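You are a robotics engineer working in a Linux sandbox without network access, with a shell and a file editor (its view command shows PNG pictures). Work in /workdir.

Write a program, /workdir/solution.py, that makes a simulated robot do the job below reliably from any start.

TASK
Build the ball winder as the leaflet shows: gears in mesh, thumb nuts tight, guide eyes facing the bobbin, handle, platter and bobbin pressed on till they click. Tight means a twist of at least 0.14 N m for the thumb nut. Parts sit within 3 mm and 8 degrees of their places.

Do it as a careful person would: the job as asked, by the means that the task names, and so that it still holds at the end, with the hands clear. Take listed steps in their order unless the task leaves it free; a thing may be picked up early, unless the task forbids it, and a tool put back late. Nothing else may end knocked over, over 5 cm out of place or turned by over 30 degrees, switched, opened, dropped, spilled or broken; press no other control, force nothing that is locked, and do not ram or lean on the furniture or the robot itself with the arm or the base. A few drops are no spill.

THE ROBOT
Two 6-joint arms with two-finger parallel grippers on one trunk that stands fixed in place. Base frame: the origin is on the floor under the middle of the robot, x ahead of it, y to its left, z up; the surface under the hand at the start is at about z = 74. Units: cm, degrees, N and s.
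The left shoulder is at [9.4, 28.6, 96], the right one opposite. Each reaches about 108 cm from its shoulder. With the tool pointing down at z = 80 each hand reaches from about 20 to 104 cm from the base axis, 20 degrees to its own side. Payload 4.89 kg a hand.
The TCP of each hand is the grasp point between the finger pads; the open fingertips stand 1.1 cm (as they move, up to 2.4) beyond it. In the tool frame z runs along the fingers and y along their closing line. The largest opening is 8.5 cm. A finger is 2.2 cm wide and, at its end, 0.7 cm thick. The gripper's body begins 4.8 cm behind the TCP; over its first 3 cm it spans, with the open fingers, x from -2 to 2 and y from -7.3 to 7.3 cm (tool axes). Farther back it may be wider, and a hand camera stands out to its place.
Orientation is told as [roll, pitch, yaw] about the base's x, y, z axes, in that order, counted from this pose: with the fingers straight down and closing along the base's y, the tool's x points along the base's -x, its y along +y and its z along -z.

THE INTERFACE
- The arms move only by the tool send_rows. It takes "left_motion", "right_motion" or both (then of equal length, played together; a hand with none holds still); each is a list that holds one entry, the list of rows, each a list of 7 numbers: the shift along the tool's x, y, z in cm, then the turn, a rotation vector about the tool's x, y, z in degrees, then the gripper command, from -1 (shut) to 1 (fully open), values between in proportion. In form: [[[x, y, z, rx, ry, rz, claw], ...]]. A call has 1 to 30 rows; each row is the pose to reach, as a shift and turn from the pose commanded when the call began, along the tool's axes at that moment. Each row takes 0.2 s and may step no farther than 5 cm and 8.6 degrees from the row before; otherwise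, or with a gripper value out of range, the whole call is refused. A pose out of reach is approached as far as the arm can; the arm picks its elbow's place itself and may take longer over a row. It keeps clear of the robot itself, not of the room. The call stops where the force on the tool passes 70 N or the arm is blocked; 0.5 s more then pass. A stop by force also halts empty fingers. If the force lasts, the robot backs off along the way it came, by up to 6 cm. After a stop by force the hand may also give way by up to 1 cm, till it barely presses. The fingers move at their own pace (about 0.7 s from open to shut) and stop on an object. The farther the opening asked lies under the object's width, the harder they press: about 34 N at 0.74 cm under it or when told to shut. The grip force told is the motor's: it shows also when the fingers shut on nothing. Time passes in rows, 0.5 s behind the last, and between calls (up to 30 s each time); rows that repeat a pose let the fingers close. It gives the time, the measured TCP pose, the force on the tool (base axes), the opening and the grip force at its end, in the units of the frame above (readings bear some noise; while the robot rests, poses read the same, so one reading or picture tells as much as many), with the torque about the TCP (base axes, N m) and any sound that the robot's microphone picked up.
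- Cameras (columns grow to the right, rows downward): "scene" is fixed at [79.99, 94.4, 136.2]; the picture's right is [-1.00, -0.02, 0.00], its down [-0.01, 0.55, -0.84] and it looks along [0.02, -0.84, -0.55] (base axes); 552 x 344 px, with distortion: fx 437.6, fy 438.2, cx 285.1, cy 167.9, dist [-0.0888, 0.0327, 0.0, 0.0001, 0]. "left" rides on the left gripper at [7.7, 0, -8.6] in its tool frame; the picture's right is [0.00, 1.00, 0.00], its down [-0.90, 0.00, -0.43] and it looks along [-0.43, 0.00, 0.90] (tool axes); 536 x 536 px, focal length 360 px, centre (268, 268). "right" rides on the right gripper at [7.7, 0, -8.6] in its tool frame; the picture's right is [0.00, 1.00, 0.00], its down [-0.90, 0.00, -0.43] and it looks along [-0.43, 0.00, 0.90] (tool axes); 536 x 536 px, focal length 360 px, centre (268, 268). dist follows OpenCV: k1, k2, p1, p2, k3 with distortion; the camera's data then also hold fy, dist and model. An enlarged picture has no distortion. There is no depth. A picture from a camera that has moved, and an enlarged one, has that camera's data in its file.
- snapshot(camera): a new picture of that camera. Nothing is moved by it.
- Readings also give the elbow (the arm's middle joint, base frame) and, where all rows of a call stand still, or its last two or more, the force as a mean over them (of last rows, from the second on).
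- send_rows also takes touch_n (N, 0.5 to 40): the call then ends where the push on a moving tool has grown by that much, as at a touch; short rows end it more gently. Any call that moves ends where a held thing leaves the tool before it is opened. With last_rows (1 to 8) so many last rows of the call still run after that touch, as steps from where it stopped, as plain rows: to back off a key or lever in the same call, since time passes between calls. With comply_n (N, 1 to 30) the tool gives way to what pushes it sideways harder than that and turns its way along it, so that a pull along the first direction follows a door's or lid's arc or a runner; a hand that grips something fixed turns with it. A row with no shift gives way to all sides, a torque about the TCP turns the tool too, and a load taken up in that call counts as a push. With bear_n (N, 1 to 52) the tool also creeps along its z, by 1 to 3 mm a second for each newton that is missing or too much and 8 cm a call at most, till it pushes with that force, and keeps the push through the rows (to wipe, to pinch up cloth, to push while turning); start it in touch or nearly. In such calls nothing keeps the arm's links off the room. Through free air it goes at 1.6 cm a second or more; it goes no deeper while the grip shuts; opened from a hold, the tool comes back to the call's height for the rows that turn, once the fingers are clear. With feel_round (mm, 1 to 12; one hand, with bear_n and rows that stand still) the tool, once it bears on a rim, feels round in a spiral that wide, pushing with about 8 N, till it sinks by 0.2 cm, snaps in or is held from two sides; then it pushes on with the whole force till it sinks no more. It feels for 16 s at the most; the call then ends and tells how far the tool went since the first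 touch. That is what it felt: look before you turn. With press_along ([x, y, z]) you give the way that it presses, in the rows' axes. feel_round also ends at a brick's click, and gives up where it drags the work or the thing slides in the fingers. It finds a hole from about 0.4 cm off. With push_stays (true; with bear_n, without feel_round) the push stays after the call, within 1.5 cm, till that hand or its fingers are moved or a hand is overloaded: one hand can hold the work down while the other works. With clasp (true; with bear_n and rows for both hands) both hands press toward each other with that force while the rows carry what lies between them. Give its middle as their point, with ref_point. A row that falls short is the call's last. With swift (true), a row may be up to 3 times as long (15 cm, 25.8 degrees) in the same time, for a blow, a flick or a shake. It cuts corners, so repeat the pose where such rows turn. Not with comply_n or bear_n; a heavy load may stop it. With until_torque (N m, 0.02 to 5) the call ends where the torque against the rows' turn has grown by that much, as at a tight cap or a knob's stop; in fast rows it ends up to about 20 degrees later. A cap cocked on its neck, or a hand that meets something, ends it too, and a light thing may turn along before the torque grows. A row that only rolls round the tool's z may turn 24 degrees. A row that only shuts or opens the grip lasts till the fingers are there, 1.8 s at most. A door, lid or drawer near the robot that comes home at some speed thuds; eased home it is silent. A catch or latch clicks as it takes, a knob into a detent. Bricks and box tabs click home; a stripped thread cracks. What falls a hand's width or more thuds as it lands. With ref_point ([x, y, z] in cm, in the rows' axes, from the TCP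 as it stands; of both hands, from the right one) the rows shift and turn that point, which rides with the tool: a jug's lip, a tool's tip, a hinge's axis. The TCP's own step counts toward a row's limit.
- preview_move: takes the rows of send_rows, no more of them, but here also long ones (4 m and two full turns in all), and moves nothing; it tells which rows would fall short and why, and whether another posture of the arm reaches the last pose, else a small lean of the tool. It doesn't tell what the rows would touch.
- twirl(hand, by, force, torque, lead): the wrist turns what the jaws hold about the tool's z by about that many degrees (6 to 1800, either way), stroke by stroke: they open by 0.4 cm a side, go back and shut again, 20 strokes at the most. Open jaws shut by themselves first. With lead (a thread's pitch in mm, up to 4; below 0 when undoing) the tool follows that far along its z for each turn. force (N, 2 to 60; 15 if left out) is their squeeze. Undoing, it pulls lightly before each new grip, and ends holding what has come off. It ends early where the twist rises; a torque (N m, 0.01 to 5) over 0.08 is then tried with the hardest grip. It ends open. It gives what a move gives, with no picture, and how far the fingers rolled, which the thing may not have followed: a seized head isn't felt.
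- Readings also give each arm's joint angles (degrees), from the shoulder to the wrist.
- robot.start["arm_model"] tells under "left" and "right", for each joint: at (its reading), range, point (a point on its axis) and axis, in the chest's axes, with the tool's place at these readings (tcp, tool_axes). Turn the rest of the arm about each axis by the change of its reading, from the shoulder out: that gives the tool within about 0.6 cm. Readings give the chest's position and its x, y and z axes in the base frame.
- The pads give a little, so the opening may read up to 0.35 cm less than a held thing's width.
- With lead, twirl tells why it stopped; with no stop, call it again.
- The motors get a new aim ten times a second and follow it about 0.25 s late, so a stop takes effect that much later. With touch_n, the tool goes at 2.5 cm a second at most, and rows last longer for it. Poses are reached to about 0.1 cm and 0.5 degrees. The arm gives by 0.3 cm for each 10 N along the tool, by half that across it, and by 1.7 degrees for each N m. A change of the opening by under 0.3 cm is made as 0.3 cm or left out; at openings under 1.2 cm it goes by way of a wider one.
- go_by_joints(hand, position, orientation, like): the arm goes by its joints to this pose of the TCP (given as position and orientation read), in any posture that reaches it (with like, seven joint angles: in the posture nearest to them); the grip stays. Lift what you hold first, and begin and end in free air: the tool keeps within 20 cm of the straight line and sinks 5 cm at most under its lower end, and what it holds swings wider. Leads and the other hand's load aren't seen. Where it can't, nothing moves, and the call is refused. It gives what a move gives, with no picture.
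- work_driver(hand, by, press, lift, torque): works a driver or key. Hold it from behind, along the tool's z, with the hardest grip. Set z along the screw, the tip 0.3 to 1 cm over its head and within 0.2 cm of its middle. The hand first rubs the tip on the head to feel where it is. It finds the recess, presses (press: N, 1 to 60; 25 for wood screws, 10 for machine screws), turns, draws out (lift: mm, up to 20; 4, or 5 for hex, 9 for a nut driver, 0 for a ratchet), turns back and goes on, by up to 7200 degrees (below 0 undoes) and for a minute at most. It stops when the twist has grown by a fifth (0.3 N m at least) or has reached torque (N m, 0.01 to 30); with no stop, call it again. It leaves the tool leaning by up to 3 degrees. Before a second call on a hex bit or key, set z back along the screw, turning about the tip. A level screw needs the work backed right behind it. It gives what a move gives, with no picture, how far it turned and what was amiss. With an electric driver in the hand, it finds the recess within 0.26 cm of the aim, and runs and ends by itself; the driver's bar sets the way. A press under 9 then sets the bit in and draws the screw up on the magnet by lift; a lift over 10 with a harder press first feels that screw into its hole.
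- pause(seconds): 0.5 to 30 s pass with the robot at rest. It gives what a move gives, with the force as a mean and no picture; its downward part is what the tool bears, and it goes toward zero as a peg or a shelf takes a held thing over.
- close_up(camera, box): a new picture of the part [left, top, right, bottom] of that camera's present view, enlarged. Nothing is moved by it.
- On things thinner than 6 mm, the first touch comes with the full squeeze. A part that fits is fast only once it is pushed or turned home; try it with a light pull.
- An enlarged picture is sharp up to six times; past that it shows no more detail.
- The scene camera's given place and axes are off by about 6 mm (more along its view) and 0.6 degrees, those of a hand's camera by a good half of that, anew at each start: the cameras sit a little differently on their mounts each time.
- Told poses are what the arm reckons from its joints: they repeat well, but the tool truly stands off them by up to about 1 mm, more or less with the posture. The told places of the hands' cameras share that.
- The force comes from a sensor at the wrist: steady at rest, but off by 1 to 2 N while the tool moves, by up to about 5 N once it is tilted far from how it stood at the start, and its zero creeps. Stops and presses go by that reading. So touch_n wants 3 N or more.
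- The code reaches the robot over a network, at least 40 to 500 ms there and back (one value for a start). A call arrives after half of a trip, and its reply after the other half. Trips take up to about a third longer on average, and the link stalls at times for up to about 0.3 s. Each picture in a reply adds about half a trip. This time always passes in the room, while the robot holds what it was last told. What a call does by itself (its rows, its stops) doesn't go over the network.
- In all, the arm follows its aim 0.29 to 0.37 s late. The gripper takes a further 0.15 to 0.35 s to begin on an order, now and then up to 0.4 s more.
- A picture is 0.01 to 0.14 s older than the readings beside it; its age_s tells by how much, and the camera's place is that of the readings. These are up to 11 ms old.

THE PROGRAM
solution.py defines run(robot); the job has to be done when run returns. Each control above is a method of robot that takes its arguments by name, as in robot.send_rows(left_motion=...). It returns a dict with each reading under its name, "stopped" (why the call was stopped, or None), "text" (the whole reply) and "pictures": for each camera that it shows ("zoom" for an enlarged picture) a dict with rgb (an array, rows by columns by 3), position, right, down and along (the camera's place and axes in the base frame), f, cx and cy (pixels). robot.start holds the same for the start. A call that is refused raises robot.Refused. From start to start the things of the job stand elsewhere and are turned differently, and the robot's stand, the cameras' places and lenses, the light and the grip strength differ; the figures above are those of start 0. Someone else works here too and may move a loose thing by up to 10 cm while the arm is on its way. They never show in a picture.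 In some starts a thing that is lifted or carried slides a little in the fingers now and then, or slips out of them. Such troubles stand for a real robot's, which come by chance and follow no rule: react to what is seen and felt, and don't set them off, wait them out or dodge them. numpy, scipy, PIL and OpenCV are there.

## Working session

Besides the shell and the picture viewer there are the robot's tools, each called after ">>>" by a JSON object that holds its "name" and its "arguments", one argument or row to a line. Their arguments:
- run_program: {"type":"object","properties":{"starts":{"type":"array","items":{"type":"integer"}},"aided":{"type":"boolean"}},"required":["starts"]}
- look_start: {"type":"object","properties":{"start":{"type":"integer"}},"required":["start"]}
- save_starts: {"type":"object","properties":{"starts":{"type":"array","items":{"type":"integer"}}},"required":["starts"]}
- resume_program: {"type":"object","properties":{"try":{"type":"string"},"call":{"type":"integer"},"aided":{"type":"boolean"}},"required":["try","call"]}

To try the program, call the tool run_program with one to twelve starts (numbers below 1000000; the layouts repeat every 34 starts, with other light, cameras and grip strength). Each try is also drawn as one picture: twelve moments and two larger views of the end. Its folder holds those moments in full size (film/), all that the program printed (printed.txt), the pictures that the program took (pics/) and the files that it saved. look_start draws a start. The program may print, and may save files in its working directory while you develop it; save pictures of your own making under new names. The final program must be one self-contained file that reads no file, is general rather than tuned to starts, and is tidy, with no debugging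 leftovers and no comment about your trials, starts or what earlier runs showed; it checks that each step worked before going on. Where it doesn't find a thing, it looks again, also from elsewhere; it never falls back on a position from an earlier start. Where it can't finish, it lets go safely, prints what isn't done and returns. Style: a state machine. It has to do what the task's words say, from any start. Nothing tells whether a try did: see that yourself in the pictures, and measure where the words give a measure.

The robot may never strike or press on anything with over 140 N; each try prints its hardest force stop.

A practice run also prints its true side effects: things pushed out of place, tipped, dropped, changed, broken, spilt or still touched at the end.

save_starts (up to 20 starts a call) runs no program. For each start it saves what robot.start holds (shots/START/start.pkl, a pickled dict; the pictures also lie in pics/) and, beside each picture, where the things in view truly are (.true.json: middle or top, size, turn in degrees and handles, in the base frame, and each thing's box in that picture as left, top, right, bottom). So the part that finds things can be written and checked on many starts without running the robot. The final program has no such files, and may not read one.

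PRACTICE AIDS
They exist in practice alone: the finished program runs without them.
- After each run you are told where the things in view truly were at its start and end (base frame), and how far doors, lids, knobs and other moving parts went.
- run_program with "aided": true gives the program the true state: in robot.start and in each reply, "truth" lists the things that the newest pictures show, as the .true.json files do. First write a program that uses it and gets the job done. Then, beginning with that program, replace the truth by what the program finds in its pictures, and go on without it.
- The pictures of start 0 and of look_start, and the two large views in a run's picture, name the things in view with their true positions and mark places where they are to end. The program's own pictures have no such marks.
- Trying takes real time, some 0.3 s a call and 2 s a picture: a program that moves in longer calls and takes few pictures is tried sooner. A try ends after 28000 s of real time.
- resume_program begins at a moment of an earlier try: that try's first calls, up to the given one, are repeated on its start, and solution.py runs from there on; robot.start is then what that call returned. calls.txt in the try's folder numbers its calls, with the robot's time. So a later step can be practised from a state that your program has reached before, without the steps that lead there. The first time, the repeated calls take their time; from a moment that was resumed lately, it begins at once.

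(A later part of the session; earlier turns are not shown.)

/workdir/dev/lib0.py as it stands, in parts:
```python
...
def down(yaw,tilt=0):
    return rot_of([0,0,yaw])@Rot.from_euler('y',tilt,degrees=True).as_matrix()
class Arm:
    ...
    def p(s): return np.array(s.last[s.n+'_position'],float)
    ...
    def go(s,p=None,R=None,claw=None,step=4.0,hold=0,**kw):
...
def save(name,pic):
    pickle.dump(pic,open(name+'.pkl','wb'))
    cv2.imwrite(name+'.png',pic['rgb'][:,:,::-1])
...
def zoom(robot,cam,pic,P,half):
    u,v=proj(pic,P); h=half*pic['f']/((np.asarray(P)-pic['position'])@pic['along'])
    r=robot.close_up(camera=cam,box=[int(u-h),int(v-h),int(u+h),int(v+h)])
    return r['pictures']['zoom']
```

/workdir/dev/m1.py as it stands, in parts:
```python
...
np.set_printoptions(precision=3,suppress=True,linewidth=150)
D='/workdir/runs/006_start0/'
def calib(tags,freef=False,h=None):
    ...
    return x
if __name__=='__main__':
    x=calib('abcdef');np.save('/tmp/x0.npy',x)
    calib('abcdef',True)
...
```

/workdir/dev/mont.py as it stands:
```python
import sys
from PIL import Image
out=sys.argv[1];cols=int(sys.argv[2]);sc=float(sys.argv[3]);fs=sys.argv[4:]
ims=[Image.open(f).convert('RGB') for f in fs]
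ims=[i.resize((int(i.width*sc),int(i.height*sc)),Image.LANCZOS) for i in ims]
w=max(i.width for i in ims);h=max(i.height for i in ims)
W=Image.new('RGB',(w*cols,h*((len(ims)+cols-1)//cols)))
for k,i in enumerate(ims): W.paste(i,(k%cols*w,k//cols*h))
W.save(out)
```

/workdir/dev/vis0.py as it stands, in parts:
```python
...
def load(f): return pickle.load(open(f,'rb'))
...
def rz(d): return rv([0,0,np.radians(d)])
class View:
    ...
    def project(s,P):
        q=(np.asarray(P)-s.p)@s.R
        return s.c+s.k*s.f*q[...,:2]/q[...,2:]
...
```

```bash
cd /workdir/dev && cat > m2.py <<'EOF'
from vis0 import *
D='/workdir/runs/006_start0/'
x=np.load('/tmp/x0.npy');B=rz(x[10]);O=np.r_[x[7:9],0]
def W(u,v,z): return B@np.array([u,v,z])+O
def plane(v,o,ex,ey,wx,wy,ppc,grid=.5):
    X,Y=np.meshgrid(np.arange(wx[0],wx[1],1/ppc),np.arange(wy[1],wy[0],-1/ppc))
    uv=v.project(o+X[...,None]*ex+Y[...,None]*ey).astype(np.float32)
    im=cv2.remap(np.ascontiguousarray(v.rgb[:,:,::-1]),uv[...,0],uv[...,1],cv2.INTER_CUBIC)
    ov=im.copy()
    for a in np.arange(np.ceil(wx[0]/grid)*grid,wx[1],grid):
        c=int(round((a-wx[0])*ppc)); cv2.line(ov,(c,0),(c,9999),(255,255,0) if abs(a-round(a))<.01 else (0,0,0),1)
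        if abs(a-round(a))<.01: cv2.putText(im,f'{a:.0f}',(c+2,12),0,.45,(0,0,255),1);cv2.putText(ov,f'{a:.0f}',(c+2,12),0,.45,(0,0,255),1)
    for a in np.arange(np.ceil(wy[0]/grid)*grid,wy[1],grid):
        c=int(round((wy[1]-a)*ppc)); cv2.line(ov,(0,c),(9999,c),(255,255,0) if abs(a-round(a))<.01 else (0,0,0),1)
        if abs(a-round(a))<.01: cv2.putText(im,f'{a:.0f}',(2,c-2),0,.45,(0,0,255),1);cv2.putText(ov,f'{a:.0f}',(2,c-2),0,.45,(0,0,255),1)
    return cv2.addWeighted(im,.6,ov,.4,0)
def side(f,o,wx,wy,ppc):
    v=View(load(D+f+'.pkl'),x[:7]);d=o-v.p;d[2]=0;d/=np.linalg.norm(d)
    return plane(v,o,np.array([d[1],-d[0],0]),np.array([0,0,1.]),wx,wy,ppc)
def top(f,o,w,ppc): return plane(View(load(D+f+'.pkl'),x[:7]),o,B[:,0],B[:,1],(-w,w),(-w,w),ppc)
def cat(rows):
    rows=[np.hstack([np.pad(i,((0,max(j.shape[0] for j in r)-i.shape[0]),(0,3),(0,0))) for i in r]) for r in rows]
    w=max(r.shape[1] for r in rows); return np.vstack([np.pad(r,((0,3),(0,w-r.shape[1]),(0,0))) for r in rows])
if __name__=='__main__':
    r1=[plane(View(load(D+f+'.pkl'),x[:7]),W(0,0,x[9]),B[:,0],B[:,2],(u-1.2,u+1.2),(-.5,4.7),110) for f,u in [('c_pinA',-7.5),('c_pinB',0),('c_pinC',4.5),('a_pinA',-7.5),('a_pinB',0),('a_pinC',4.5)]]
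    r2=[top(f,W(12,v,x[9]),1.3,120) for f,v in [('d_h1',3.4),('d_h2',-3.4),('a_h2',-3.4)]]+[top(f,W(u,0,x[9]+4),1.3,120) for f,u in [('e_pinB',0),('b_pinA',-7.5)]]
    cv2.imwrite('/tmp/a.png',cat([r1,r2]))
EOF
python3 m2.py
```

```text
(no output)
```

View /tmp/a.png

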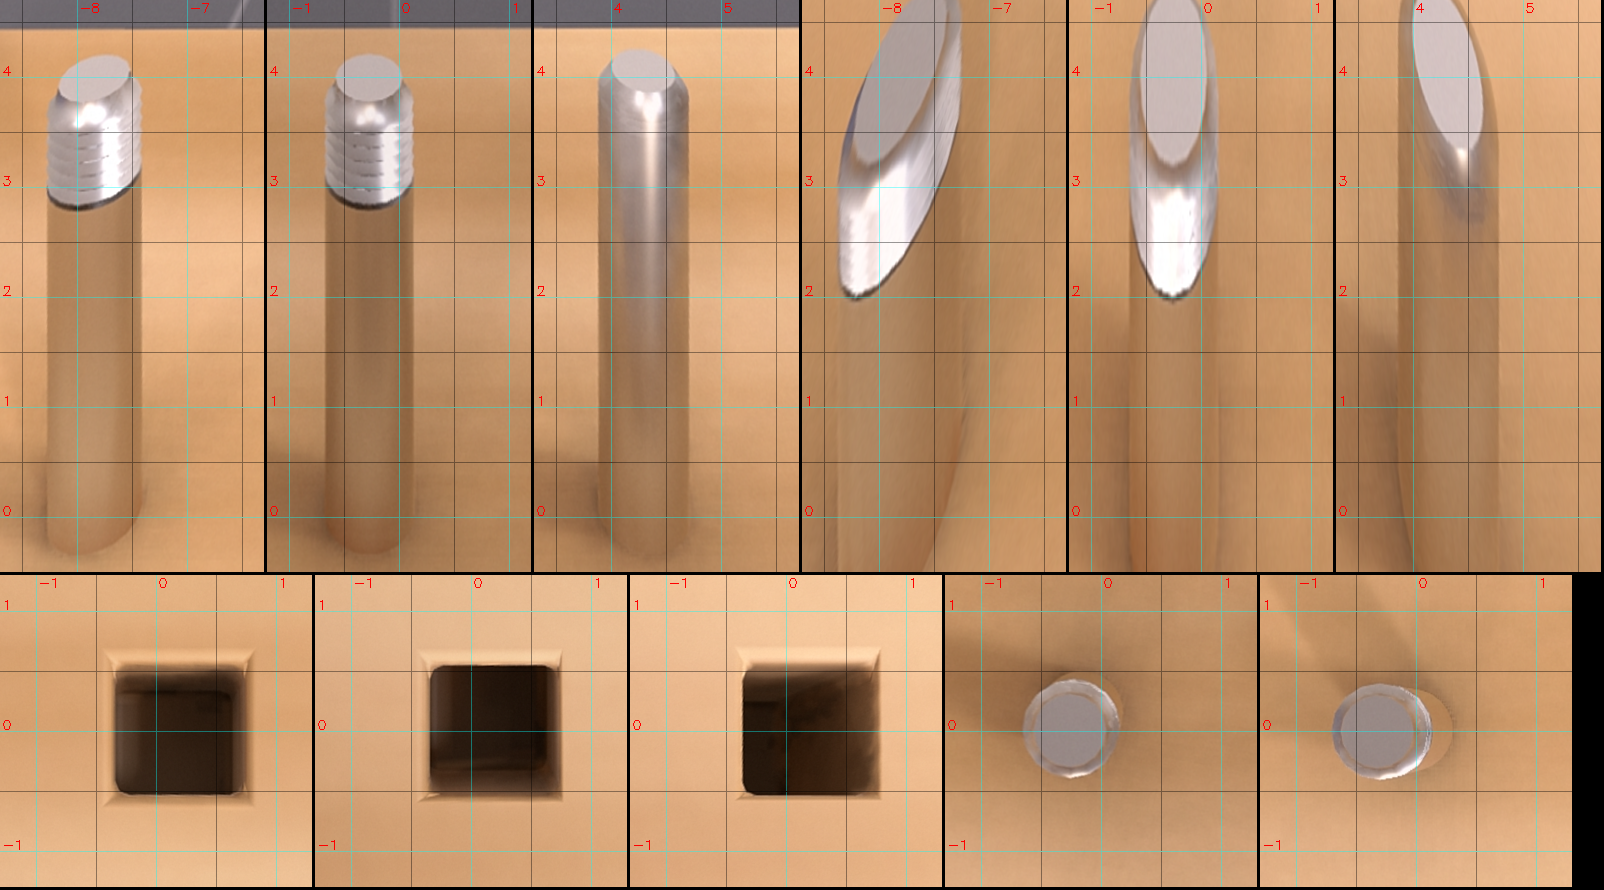

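```bash
cd /workdir/dev && cat > m3.py <<'EOF'
from m2 import *
z=x[9]-2.8
r1=[side('i_handle',W(-38,3,z),(-1.5,1.5),(-.5,6),90),side('../005_start0/d_pinion',W(-34,-9,z),(-2.3,2.3),(-1,6),80),side('m_bobbin',W(35,-11,z),(-2.3,2.3),(-1,9),58),side('j_collar',W(-7,-14,z),(-1.5,1.5),(-1,2),150)]
r2=[side('k_nut',W(6,-14,z),(-1.5,1.5),(-1,2.2),140),side('l_platter',W(24,-11.5,z),(-3.9,3.9),(-2,4),75),plane(View(load(D+'../005_start0/f_block.pkl')),W(29,2.25,z),B[:,0],B[:,2],(-6.5,6.5),(-.5,13.5),50)]
cv2.imwrite('/tmp/a.png',cat([r1,r2]))
r1=[top('g_crank',W(-26,4,z+.8),5.4,70),top('../005_start0/c_idler',W(-24,-10,z+.8),3.2,110)]
r2=[top('h_pinion',W(-34,-9,z+.8),2.4,100),side('../005_start0/d_crank',W(-26,4,z),(-5.3,5.3),(-2,4),80)]
cv2.imwrite('/tmp/b.png',cat([r1,r2]))
EOF
python3 m3.py
```

```text
(no output)
```

View /tmp/a.png

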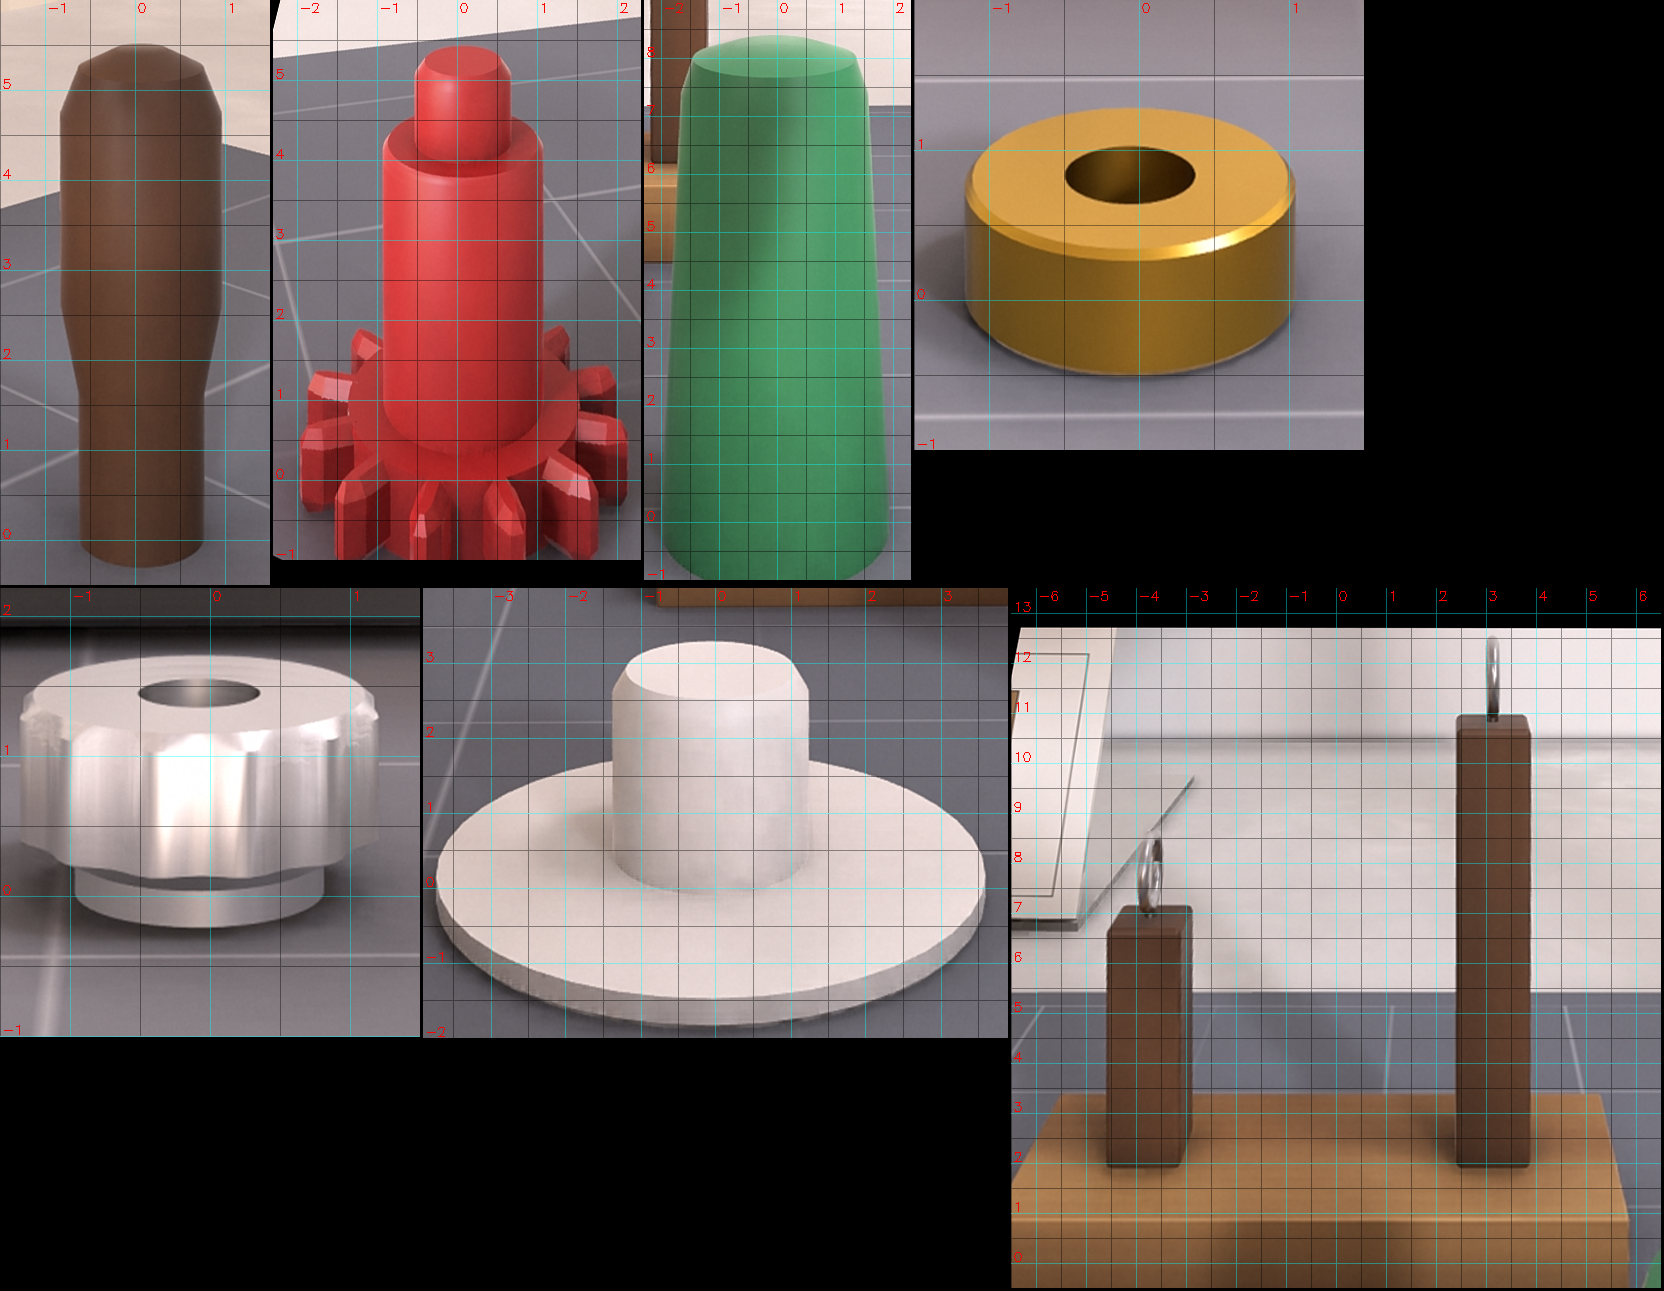

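View /tmp/b.png

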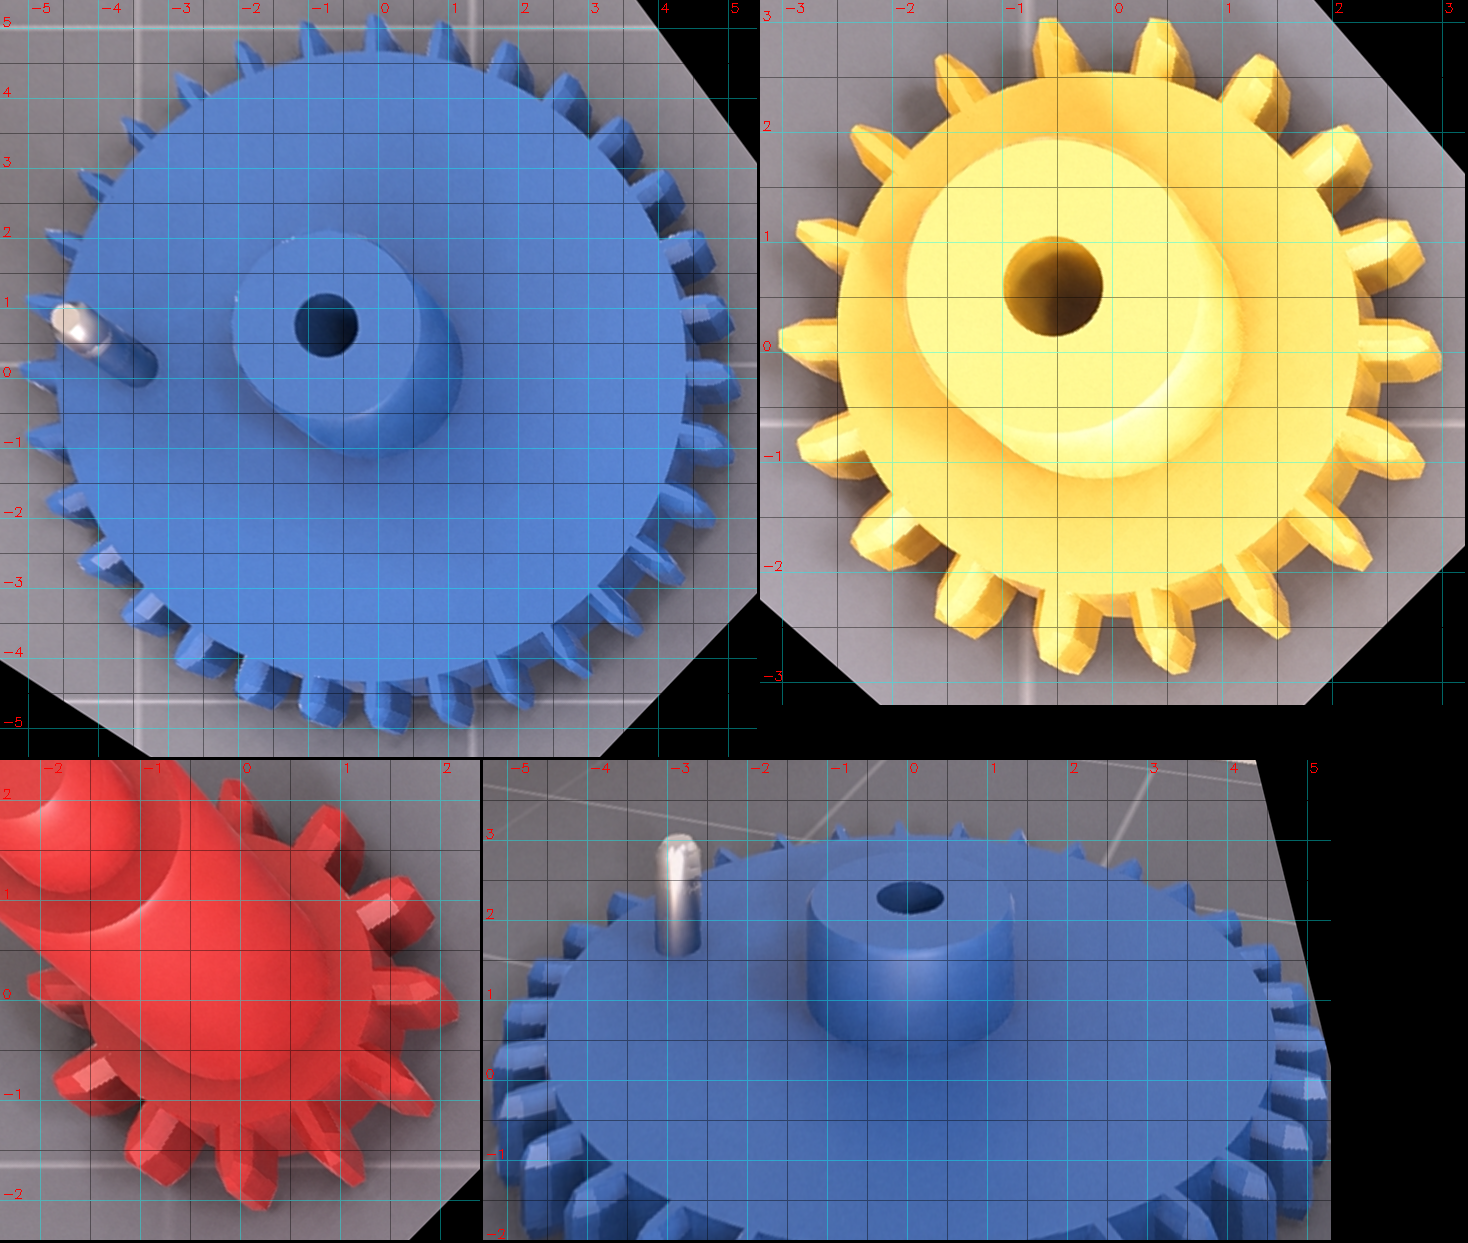

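```bash
cd /workdir && cat > dev/e4.py <<'EOF'
def W(u,v,z=0):
    a=np.radians(-134.85); return np.array([84.25+u*np.cos(a)-v*np.sin(a),11.96+u*np.sin(a)+v*np.cos(a),74.63+z])
Z=np.array([0,0,1.])
def cl(w): return w/4.25-1
def run(robot):
    L=Arm(robot,'left');A=Arm(robot,'right')
    def log(tag):
        r=L.last
        extra=[l for l in r['text'].split('\n') if not l.startswith(('left','right','chest','t:'))]
        print(f"{r['t']:.0f} {tag}",L.p,r['left_orientation'],'F',r['left_wrist_force'],'T',r['left_wrist_torque'],'w',r['left_gripper_width'],r['left_grasp_force'],extra)
    def fine(p,R,claw=None):
        L.go(p,R,claw,hold=1);e=[np.round(L.p-p,2)]
        for i in range(2):
            if np.linalg.norm(L.p-p)<.03: break
            L.go(p,R,hold=1);e.append(np.round(L.p-p,2))
        print('   fine',*e)
    def hand(tag):
        r=robot.close_up(camera='left',box=[148,200,388,440]);pic=r['pictures']['zoom'];pic['tcp']=L.p;pic['R']=L.R;pic['w']=L.last['left_gripper_width'];save('h_'+tag,pic)
    def move(tag,src,dst,yaw,tilt,tip,w,entry,carry,yaw2=None,press=0):
        R=down(yaw,tilt);R2=down(yaw if yaw2 is None else yaw2,tilt)
        off=lambda R:(tip+.5)*Z-R[:,2]*1.9
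        L.go([*(src+off(R))[:2],max(L.p[2],86)],R,cl(w+2))
        fine(src+off(R),R);log(tag+' at')
        L.go(claw=-1);log('shut')
        L.go([*L.p[:2],W(0,0,carry)[2]+off(R)[2]],R)
        L.go([*(dst+off(R2))[:2],L.p[2]],R2)
        fine(dst+off(R2)+(entry+.4)*Z,R2);log('over');hand(tag)
        L.go(dst+off(R2)-.3*Z,R2,step=.25,touch_n=4);log(f'down {L.p[2]-(dst+off(R2))[2]:.2f}')
        if press:
            L.go(hold=14,bear_n=press);log(f'press {L.p[2]-(dst+off(R2))[2]:.2f}')
        if 'nut' in tag:
            for i in range(3):
                L.last=robot.twirl(hand='left',by=1800,lead=1.25,torque=0.2,force=20);log(f'twirl {L.p[2]-(dst+off(R2))[2]:.2f}')
                if L.last['stopped']: break
        L.go(claw=cl(w+1));log('open')
        L.go(L.p+Z*(entry+4 if 'nut' not in tag else 5))
    A.go([40,-50,108],down(0))
    for i,(u,U) in enumerate([(-13,-7.82),(-7,-.26),(-1,4.3)]):
        move(f'collar{i}',W(u,-14),W(U,0,2.8),45,0,.15,2.2,4,8)
    move('pinion',W(-34,-9),W(4.3,0,3.6),0,-14,2.2,2.0,3.2,8)
    move('idler',W(-24,-10),W(-.26,0,3.6),35,0,1.15,2.6,3.2,10,yaw2=45)
    move('crank',W(-26,4),W(-7.82,0,3.6),-8,-24,1.55,2.6,3.2,8)
    move('nut0',W(6,-14),W(-7.82,0,5.8),45,0,.45,2.6,1,10)
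    move('nut1',W(12.5,-14),W(-.26,0,5.8),45,0,.45,2.6,1,10)
    move('platter',W(24,-11.5),W(4.3,0,7.8),45,0,.7,2.6,1,10,press=28)
    L.go(L.p+Z*4)
    move('bobbin',W(35,-11),W(4.3,0,8.1),45,0,4.5,3.5,2.6,12,press=28)
    L.go(L.p+Z*3)
    move('tall',W(32.5,3,.4),W(12.2,3.4,1.2),-45,0,7.5,1.5,1.6,10,press=10)
    L.go(L.p+Z*3)
    move('short',W(25.5,3,.4),W(12.2,-3.4,1.2),-45,0,3.9,1.5,1.6,5,press=10)
    L.go(L.p+Z*8)
    save('end',zoom(robot,'scene',robot.start['pictures']['scene'],W(0,0,6),11))
EOF
cat dev/lib0.py dev/e4.py > solution.py
```

```text
(no output)
```

>>> {"name": "run_program", "arguments": {
  "starts": [0],
  "aided": true
}}

```text
start 0: the program ran to its end; ended at 582 s after 177 calls; force stops 0; side effects: none; picture: runs/007_start0/film.png
truly, at the start (base frame, cm): winder base middle [84.2, 11.9, 78.0], turned -135.0 degrees; thrust collar middle [83.5, 31.0, 75.0], turned -135.0 degrees; thrust collar middle [79.3, 26.8, 75.0], turned -135.0 degrees; thrust collar middle [75.0, 22.5, 75.0], turned -135.0 degrees; crank gear middle [105.4, 27.5, 75.8], turned -135.0 degrees; idler gear middle [94.1, 36.0, 75.7], turned -135.0 degrees; spindle pinion middle [101.9, 42.3, 77.2], turned -135.0 degrees; short yarn guide middle [68.3, -8.2, 79.1], turned -135.0 degrees; tall yarn guide middle [63.4, -13.2, 81.1], turned -135.0 degrees; thumb nut middle [70.1, 17.6, 75.3], turned -135.0 degrees; thumb nut middle [65.5, 13.0, 75.3], turned -135.0 degrees; crank handle middle [113.2, 36.7, 77.3], turned -135.0 degrees; bobbin platter middle [59.1, 3.1, 76.0], turned -135.0 degrees; winder bobbin middle [51.7, -5.0, 78.7], turned -135.0 degrees; guide block middle [65.8, -10.7, 75.6], turned -135.0 degrees
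truly, at the end (base frame, cm): winder base middle [84.2, 12.0, 78.0], turned -135.0 degrees; thrust collar middle [89.8, 17.5, 77.8], turned -135.0 degrees; thrust collar middle [84.4, 12.2, 77.8], turned -135.0 degrees; thrust collar middle [81.2, 8.9, 77.8], turned -135.0 degrees; crank gear middle [89.8, 17.5, 79.4], turned -135.0 degrees; idler gear middle [84.4, 12.1, 79.3], turned -124.0 degrees; spindle pinion middle [81.2, 8.9, 80.8], turned -134.0 degrees; short yarn guide middle [73.2, 5.7, 79.9], turned -135.0 degrees; tall yarn guide middle [78.0, 0.9, 81.9], turned -135.0 degrees; thumb nut middle [89.7, 17.5, 81.2], turned -127.0 degrees; thumb nut middle [84.4, 12.1, 81.2], turned -132.0 degrees; crank handle middle [113.2, 36.7, 77.3], turned -135.0 degrees; bobbin platter middle [81.2, 8.9, 83.9], turned -134.0 degrees; winder bobbin middle [56.5, -9.8, 76.4], turned -135.0 degrees; grey project board middle [82.1, 14.1, 74.3], turned -135.0 degrees; guide block middle [65.8, -10.7, 75.6], turned -135.0 degrees
2 bobbin at [51.8  -5.12 81.53] [-0.3, 0.0, 44.9] F [1.4, -0.4, -0.7] T [0.05, 0.22, 0.0] w 5.47 0.1 []
514 shut [51.79 -5.11 81.53] [-0.3, 0.0, 44.9] F [1.1, -0.4, -0.5] T [0.05, 0.15, 0.0] w 3.46 34.2 []
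   fine [ 0.06 -0.08  0.03] [-0.07  0.03  0.04] [ 0.02  0.03 -0.07]
522 over [81.24  8.94 92.56] [0.2, 0.0, 44.8] F [0.9, 0.1, -0.6] T [-0.02, 0.14, 0.0] w 0.0 22.4 []
525 down -0.28 [81.3   8.85 89.35] [0.2, 0.0, 44.9] F [1.3, -0.1, 0.2] T [0.01, 0.2, 0.01] w 0.0 22.3 []
529 press -1.96 [81.3   8.82 87.67] [-0.5, -0.2, 45.3] F [-1.6, 1.7, 27.7] T [-0.01, 0.39, 0.01] w 0.0 23.8 []
532 open [81.32  8.84 87.7 ] [-0.3, 0.0, 45.3] F [0.8, -0.2, -0.5] T [0.01, 0.13, 0.01] w 4.48 0.1 []
   fine [-0.1   0.01 -0.01] [0.04 0.01 0.02] [0.03 0.01 0.01]
541 tall at [ 63.49 -13.19  84.94] [0.3, -0.1, -45.1] F [1.3, -0.1, -0.6] T [0.0, 0.2, -0.01] w 3.49 0.2 []
542 shut [ 63.48 -13.19  84.94] [0.3, -0.1, -45.1] F [0.9, -0.2, -0.8] T [0.02, 0.15, -0.01] w 1.47 33.7 []
   fine [0.02 0.03 0.01] [0.02 0.03 0.01] [-0.02 -0.02 -0.04]
549 over [78.04  0.89 87.69] [0.2, -0.2, -44.6] F [1.0, -0.5, -0.8] T [0.07, 0.14, 0.02] w 1.47 33.4 []
552 down 0.02 [78.09  0.86 85.75] [-0.1, 0.1, -45.1] F [1.8, 0.5, 0.4] T [-0.02, 0.11, 0.02] w 1.47 34.0 ["stopped in row 10 (left hand): the force on the tool changed by as much as was asked; the commanded pose now lies on the row's line, as far along as the tool got"]
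556 press 0.01 [78.09  0.85 85.74] [0.0, 0.1, -45.1] F [0.1, 1.4, 9.1] T [0.01, 0.23, 0.0] w 1.47 33.7 []
558 open [78.09  0.85 85.74] [-0.1, 0.1, -45.1] F [1.2, 0.6, 0.0] T [-0.09, 0.18, 0.0] w 2.5 0.1 []
   fine [0.04 0.05 0.07] [ 0.01  0.04 -0.02] [-0.06 -0.05 -0.02]
566 short at [68.33 -8.28 81.31] [-0.2, -0.3, -44.6] F [1.4, 0.7, -0.1] T [-0.09, 0.21, -0.01] w 3.49 0.0 []
567 shut [68.32 -8.29 81.31] [-0.2, -0.3, -44.6] F [1.5, 0.3, -0.1] T [-0.04, 0.23, 0.0] w 1.54 34.2 []
   fine [0.01 0.02 0.01]
571 over [73.25  5.73 84.14] [-0.2, -0.3, -45.1] F [1.3, 0.2, 0.3] T [-0.02, 0.21, 0.0] w 1.47 34.0 []
574 down -0.01 [73.22  5.67 82.12] [0.1, 0.0, -44.6] F [0.8, 0.1, 0.2] T [-0.01, 0.1, 0.0] w 1.47 34.0 ["stopped in row 10 (left hand): the force on the tool changed by as much as was asked; the commanded pose now lies on the row's line, as far along as the tool got"]
578 press -0.03 [73.25  5.66 82.1 ] [0.1, 0.0, -44.6] F [-0.9, 0.6, 10.0] T [0.03, 0.2, -0.01] w 1.47 33.9 []
579 open [73.25  5.66 82.11] [0.1, 0.0, -44.6] F [0.1, -0.1, -0.3] T [0.03, 0.04, -0.01] w 2.5 0.0 []
```

```bash
cd /workdir/runs/007_start0; grep -v -e ' at ' -e open printed.txt | sed -e 's/the force on the tool changed.*/touch/' | head -75 | cut -c1-330; python3 ../../dev/mont.py /tmp/a.png 4 0.75 h_collar0.png h_pinion.png h_idler.png h_crank.png h_nut0.png h_platter.png h_tall.png end.png
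```

```text
   fine [ 0.05  0.08 -0.03] [ 0.08 -0.04  0.  ] [-0.06  0.08 -0.02]
12 shut [83.44 31.12 77.17] [-0.2, 0.1, 45.0] F [0.6, 0.3, 0.4] T [-0.04, 0.07, 0.0] w 2.08 33.7 []
   fine [0.12 0.02 0.03] [-0.08 -0.   -0.04] [ 0.    0.03 -0.07]
18 over [89.77 17.53 84.31] [-0.2, 0.1, 45.0] F [0.3, -0.7, -0.2] T [0.08, 0.06, 0.0] w 2.08 33.8 []
23 down 0.01 [89.79 17.47 79.99] [0.3, 0.1, 45.0] F [0.1, -0.3, 1.0] T [0.06, 0.03, 0.01] w 2.08 33.6 ["stopped in row 19 (left hand): touch
   fine [-0.06  0.02  0.  ] [ 0.06  0.02 -0.03] [ 0.09 -0.06 -0.01]
33 shut [79.35 26.74 77.18] [0.3, 0.2, 45.0] F [0.5, -0.3, 0.1] T [0.07, 0.1, 0.0] w 2.08 33.7 []
   fine [ 0.02  0.01 -0.01]
37 over [84.45 12.15 84.37] [-0.1, -0.1, 45.0] F [0.3, -0.5, 0.1] T [0.08, 0.06, 0.01] w 2.08 33.6 []
42 down 0.01 [84.39 12.14 79.99] [0.0, -0.1, 45.0] F [-0.3, 0.1, 0.8] T [-0.02, -0.02, 0.01] w 2.08 33.2 ["stopped in row 19 (left hand): touch
   fine [-0.07 -0.04 -0.01] [ 0.04 -0.03  0.  ] [-0.03  0.1   0.03]
52 shut [74.99 22.63 77.23] [0.1, 0.2, 45.0] F [0.4, -0.6, -0.2] T [0.07, 0.05, 0.0] w 2.08 33.7 []
   fine [ 0.   -0.1  -0.01] [0.01 0.03 0.  ] [ 0.01  0.04 -0.02]
60 over [81.23  8.95 84.36] [0.3, 0.3, 45.0] F [1.2, -0.6, 0.4] T [0.1, 0.17, 0.01] w 2.08 33.9 []
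65 down 0.04 [81.23  8.89 80.02] [0.0, 0.0, 45.0] F [0.9, -0.4, 1.1] T [0.06, 0.12, 0.02] w 2.08 33.4 ["stopped in row 19 (left hand): touch
   fine [0.11 0.03 0.01] [ 0.    0.02 -0.01]
75 shut [101.39  42.43  79.17] [-0.2, -14.0, 0.1] F [0.2, 0.1, -0.2] T [0.01, 0.01, 0.02] w 1.89 33.7 []
   fine [ 0.07 -0.07 -0.01] [-0.03  0.07 -0.02] [-0.03 -0.04 -0.04]
82 over [80.73  8.87 86.33] [-0.3, -14.0, -0.4] F [0.5, -0.1, -0.2] T [0.03, 0.09, 0.03] w 1.89 34.0 []
84 down 2.97 [80.7   8.9  85.74] [-0.2, -13.9, -0.4] F [-0.4, -0.5, -0.8] T [0.08, 0.0, 0.04] w 1.89 34.0 ["stopped in row 5 (left hand): touch
   fine [-0.04  0.07 -0.03] [-0.03 -0.05 -0.02] [0.08 0.08 0.07]
95 shut [94.17 36.1  78.26] [0.0, 0.0, 34.7] F [0.8, -1.1, -0.1] T [0.14, 0.14, -0.01] w 2.5 34.3 []
   fine [ 0.01 -0.   -0.02]
100 over [84.44 12.14 85.36] [-0.3, -0.3, 45.2] F [1.0, -0.4, -0.5] T [0.06, 0.17, 0.0] w 2.5 33.8 []
104 down 0.08 [84.46 12.14 81.86] [0.0, -0.1, 44.9] F [1.3, 0.7, 1.1] T [-0.07, 0.2, 0.0] w 2.5 34.1 ["stopped in row 16 (left hand): touch
   fine [ 0.03 -0.1  -0.1 ] [0.03 0.   0.02] [0.02 0.   0.01]
115 shut [104.67  27.68  78.43] [0.2, -24.0, -8.2] F [0.2, 0.0, -1.3] T [0.02, -0.06, 0.02] w 2.5 34.3 []
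   fine [ 0.09 -0.04 -0.05] [-0.01  0.08  0.04] [-0.02 -0.05  0.  ]
121 over [88.98 17.56 85.62] [0.1, -24.2, -8.1] F [-0.1, -0.4, -1.7] T [0.07, -0.05, 0.07] w 2.5 34.0 []
126 down 0.02 [89.   17.59 82.04] [0.1, -23.7, -8.1] F [0.2, -0.3, -0.6] T [0.03, -0.02, 0.06] w 2.5 33.3 ["stopped in row 16 (left hand): touch
   fine [ 0.02 -0.05  0.01] [0.02 0.08 0.01] [ 0.04 -0.04 -0.09]
136 shut [70.13 17.54 77.38] [0.0, 0.1, 45.2] F [1.1, -0.5, 0.2] T [0.07, 0.17, 0.02] w 2.59 34.1 []
   fine [-0.01  0.01  0.07] [ 0.   -0.    0.06] [ 0.01  0.03 -0.06]
142 over [89.78 17.53 84.62] [0.0, 0.1, 45.2] F [0.9, -0.6, -0.3] T [0.09, 0.15, 0.01] w 2.59 34.0 []
144 down 0.67 [89.76 17.46 83.95] [0.0, 0.1, 45.2] F [0.9, 0.1, 0.9] T [0.0, 0.15, 0.01] w 2.59 34.3 ["stopped in row 5 (left hand): touch
210 twirl 0.37 [89.79 17.48 83.65] [-0.4, 0.6, -154.7] F [0.1, -0.3, 0.3] T [0.05, 0.01, 0.0] w 3.87 0.0 ['fingers rolled: 1100.0', 'strokes: 7']
274 twirl 0.12 [89.75 17.52 83.4 ] [0.8, 0.5, -155.0] F [0.5, -0.9, 0.0] T [0.13, 0.08, 0.01] w 3.87 0.2 ['fingers rolled: 900.0', 'strokes: 6']
   fine [ 0.03 -0.06  0.03] [ 0.04 -0.06  0.04] [-0.07  0.03 -0.05]
313 shut [65.44 13.   77.42] [0.1, 0.0, 45.1] F [1.2, -0.6, 0.3] T [0.08, 0.18, 0.0] w 2.59 34.3 []
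   fine [-0.01 -0.02  0.03] [-0.   -0.02  0.04] [ 0.02  0.08 -0.09]
319 over [84.45 12.22 84.59] [0.0, 0.6, 44.6] F [0.4, -0.7, -0.1] T [0.11, 0.07, 0.01] w 2.59 33.8 []
321 down 0.72 [84.41 12.14 84.  ] [0.0, 0.3, 44.8] F [1.0, -1.6, 0.7] T [0.19, 0.15, 0.03] w 2.59 33.6 ["stopped in row 5 (left hand): touch
387 twirl 0.44 [84.41 12.16 83.72] [0.0, 0.6, -165.0] F [1.3, -0.3, -0.3] T [0.05, 0.2, -0.02] w 3.87 0.1 ['fingers rolled: 1110.0', 'strokes: 7']
450 twirl 0.35 [84.46 12.17 83.63] [0.3, 0.0, -165.0] F [0.9, -0.4, -0.9] T [0.04, 0.13, -0.01] w 3.87 0.1 ['fingers rolled: 900.0', 'strokes: 6']
   fine [ 0.02 -0.02  0.02] [ 0.03 -0.02 -0.04] [ 0.03 -0.01 -0.03]
488 shut [59.14  3.02 77.71] [0.0, -0.2, 44.9] F [1.2, -0.2, -0.1] T [0.04, 0.22, 0.01] w 2.59 33.4 []
   fine [-0.06 -0.04  0.07] [ 0.02 -0.02 -0.05] [0.04 0.1  0.04]
495 over [81.26  9.01 86.97] [0.0, 0.1, 45.2] F [1.2, 0.0, -1.6] T [0.0, 0.18, -0.01] w 2.59 34.4 []
497 down 0.08 [81.2   8.92 85.61] [0.0, 0.0, 45.2] F [0.8, -0.3, 0.2] T [0.1, 0.13, 0.01] w 2.59 33.8 ["stopped in row 7 (left hand): touch
501 press -0.25 [81.22  8.89 85.28] [-0.3, -0.3, 45.3] F [-2.4, 1.6, 26.7] T [0.21, 0.35, 0.01] w 2.59 33.9 ['heard: snap']
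   fine [-0.08  0.06 -0.04] [ 0.04 -0.03 -0.01] [ 0.03 -0.02  0.  ]
514 shut [51.79 -5.11 81.53] [-0.3, 0.0, 44.9] F [1.1, -0.4, -0.5] T [0.05, 0.15, 0.0] w 3.46 34.2 []
   fine [ 0.06 -0.08  0.03] [-0.07  0.03  0.04] [ 0.02  0.03 -0.07]
522 over [81.24  8.94 92.56] [0.2, 0.0, 44.8] F [0.9, 0.1, -0.6] T [-0.02, 0.14, 0.0] w 0.0 22.4 []
525 down -0.28 [81.3   8.85 89.35] [0.2, 0.0, 44.9] F [1.3, -0.1, 0.2] T [0.01, 0.2, 0.01] w 0.0 22.3 []
529 press -1.96 [81.3   8.82 87.67] [-0.5, -0.2, 45.3] F [-1.6, 1.7, 27.7] T [-0.01, 0.39, 0.01] w 0.0 23.8 []
   fine [-0.1   0.01 -0.01] [0.04 0.01 0.02] [0.03 0.01 0.01]
542 shut [ 63.48 -13.19  84.94] [0.3, -0.1, -45.1] F [0.9, -0.2, -0.8] T [0.02, 0.15, -0.01] w 1.47 33.7 []
   fine [0.02 0.03 0.01] [0.02 0.03 0.01] [-0.02 -0.02 -0.04]
549 over [78.04  0.89 87.69] [0.2, -0.2, -44.6] F [1.0, -0.5, -0.8] T [0.07, 0.14, 0.02] w 1.47 33.4 []
552 down 0.02 [78.09  0.86 85.75] [-0.1, 0.1, -45.1] F [1.8, 0.5, 0.4] T [-0.02, 0.11, 0.02] w 1.47 34.0 ["stopped in row 10 (left hand): touch
556 press 0.01 [78.09  0.85 85.74] [0.0, 0.1, -45.1] F [0.1, 1.4, 9.1] T [0.01, 0.23, 0.0] w 1.47 33.7 []
   fine [0.04 0.05 0.07] [ 0.01  0.04 -0.02] [-0.06 -0.05 -0.02]
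567 shut [68.32 -8.29 81.31] [-0.2, -0.3, -44.6] F [1.5, 0.3, -0.1] T [-0.04, 0.23, 0.0] w 1.54 34.2 []
   fine [0.01 0.02 0.01]
571 over [73.25  5.73 84.14] [-0.2, -0.3, -45.1] F [1.3, 0.2, 0.3] T [-0.02, 0.21, 0.0] w 1.47 34.0 []
574 down -0.01 [73.22  5.67 82.12] [0.1, 0.0, -44.6] F [0.8, 0.1, 0.2] T [-0.01, 0.1, 0.0] w 1.47 34.0 ["stopped in row 10 (left hand): touch
578 press -0.03 [73.25  5.66 82.1 ] [0.1, 0.0, -44.6] F [-0.9, 0.6, 10.0] T [0.03, 0.2, -0.01] w 1.47 33.9 []
```

View /tmp/a.png

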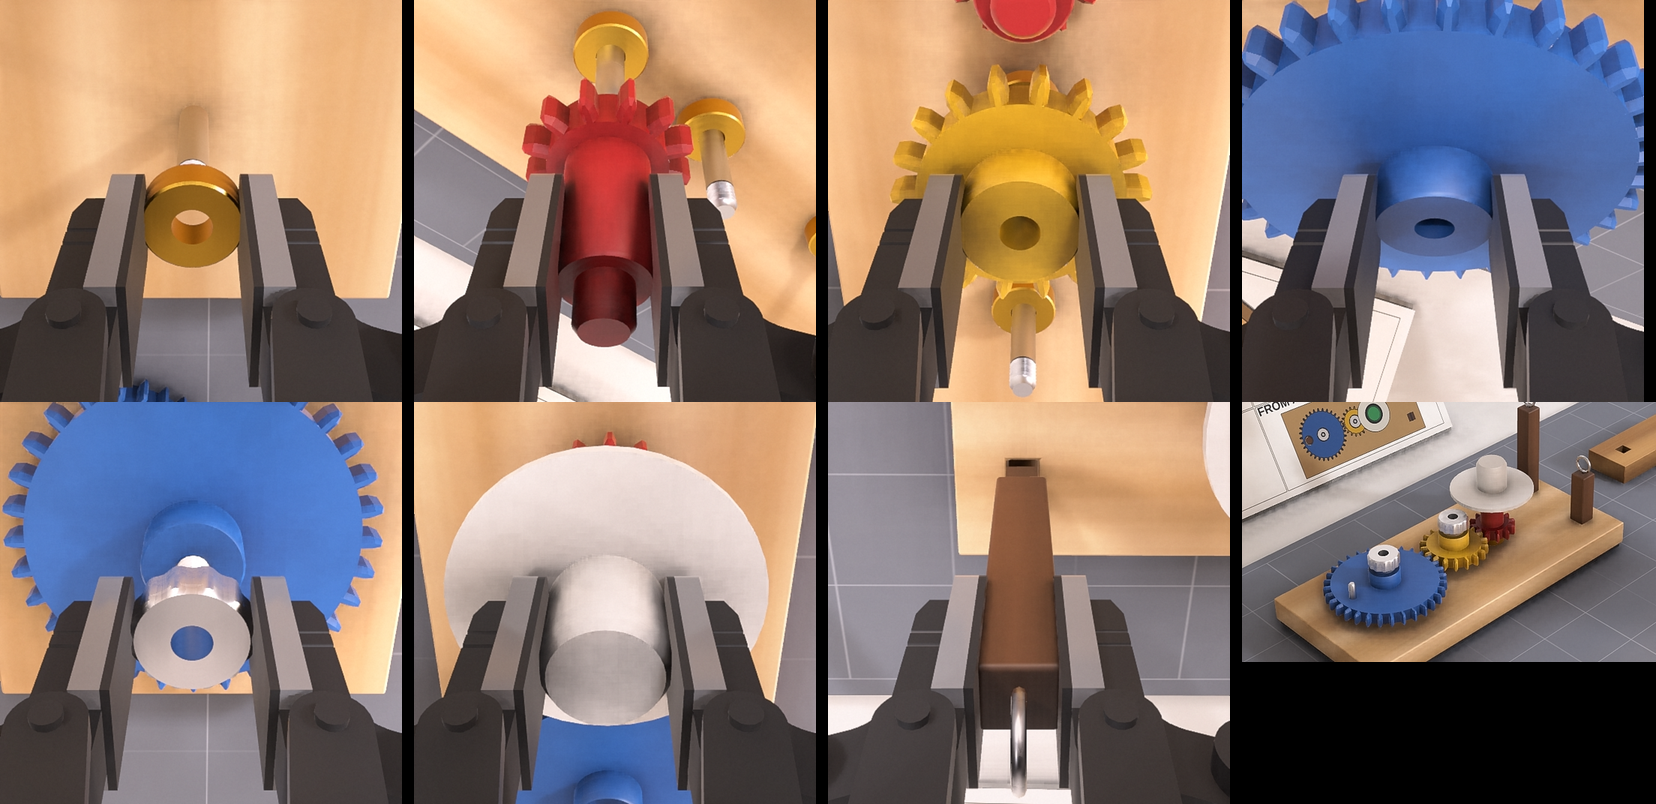

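```bash
cd /workdir/runs/007_start0; grep twirl printed.txt | cut -c1-420; head -3 calls.txt | cut -c1-200; sed -n 132,146p calls.txt | cut -c1-300; ls film pics | head -50 | tr '\n' ' '
```

```text
210 twirl 0.37 [89.79 17.48 83.65] [-0.4, 0.6, -154.7] F [0.1, -0.3, 0.3] T [0.05, 0.01, 0.0] w 3.87 0.0 ['fingers rolled: 1100.0', 'strokes: 7']
274 twirl 0.12 [89.75 17.52 83.4 ] [0.8, 0.5, -155.0] F [0.5, -0.9, 0.0] T [0.13, 0.08, 0.01] w 3.87 0.2 ['fingers rolled: 900.0', 'strokes: 6']
300 twirl 0.13 [89.74 17.49 83.41] [0.6, -0.3, -81.3] F [0.7, -1.0, -0.8] T [0.14, 0.12, 0.0] w 3.9 0.1 ['fingers rolled: 128.0', 'strokes: 3', 'stopped: the twist at the wrist rose to the torque asked for']
387 twirl 0.44 [84.41 12.16 83.72] [0.0, 0.6, -165.0] F [1.3, -0.3, -0.3] T [0.05, 0.2, -0.02] w 3.87 0.1 ['fingers rolled: 1110.0', 'strokes: 7']
450 twirl 0.35 [84.46 12.17 83.63] [0.3, 0.0, -165.0] F [0.9, -0.4, -0.9] T [0.04, 0.13, -0.01] w 3.87 0.1 ['fingers rolled: 900.0', 'strokes: 6']
476 twirl 0.25 [84.39 12.14 83.53] [0.3, -0.6, -86.8] F [1.0, 0.0, -0.9] T [-0.01, 0.17, -0.01] w 3.84 0.0 ['fingers rolled: 128.0', 'strokes: 3', 'stopped: the twist at the wrist rose to the torque asked for']
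1 3.0 s send_rows
2 5.1 s send_rows
3 7.7 s send_rows
132 509.6 s send_rows
133 510.7 s send_rows
134 511.9 s send_rows
135 514.1 s send_rows
136 515.8 s send_rows
137 518.3 s send_rows
138 519.5 s send_rows
139 520.6 s send_rows
140 521.8 s send_rows
141 521.9 s close_up
142 525.4 s send_rows
143 529.2 s send_rows
144 531.6 s send_rows
145 532.7 s send_rows
146 533.7 s send_rows
film: 00_0s.png 01_17s.png 02_34s.png 03_53s.png 04_70s.png 05_87s.png 06_110s.png 07_133s.png 08_274s.png 09_387s.png 10_501s.png 11_582s.png  pics: 000_left.json 000_left.png 000_right.json 000_right.png 000_scene.json 000_scene.png 015_zoom.json 015_zoom.png 030_zoom.json 030_zoom.png 048_zoom.json 048_zoom.png 065_zoom.json 065_zoom.png 080_zoom.json 080_zoom.png 097_zoom.json 097_zoom.png 114_zoom.json 114_zoom.png 135_zoom.json 135_zoom.png 155_zoom.json 155_zoom.png 172_zoom.json 172_zoom.png 189_zoom.json 189_zoom.png 204_zoom.json 204_zoom.png 210_zoom.json 210_zoom.png 
```

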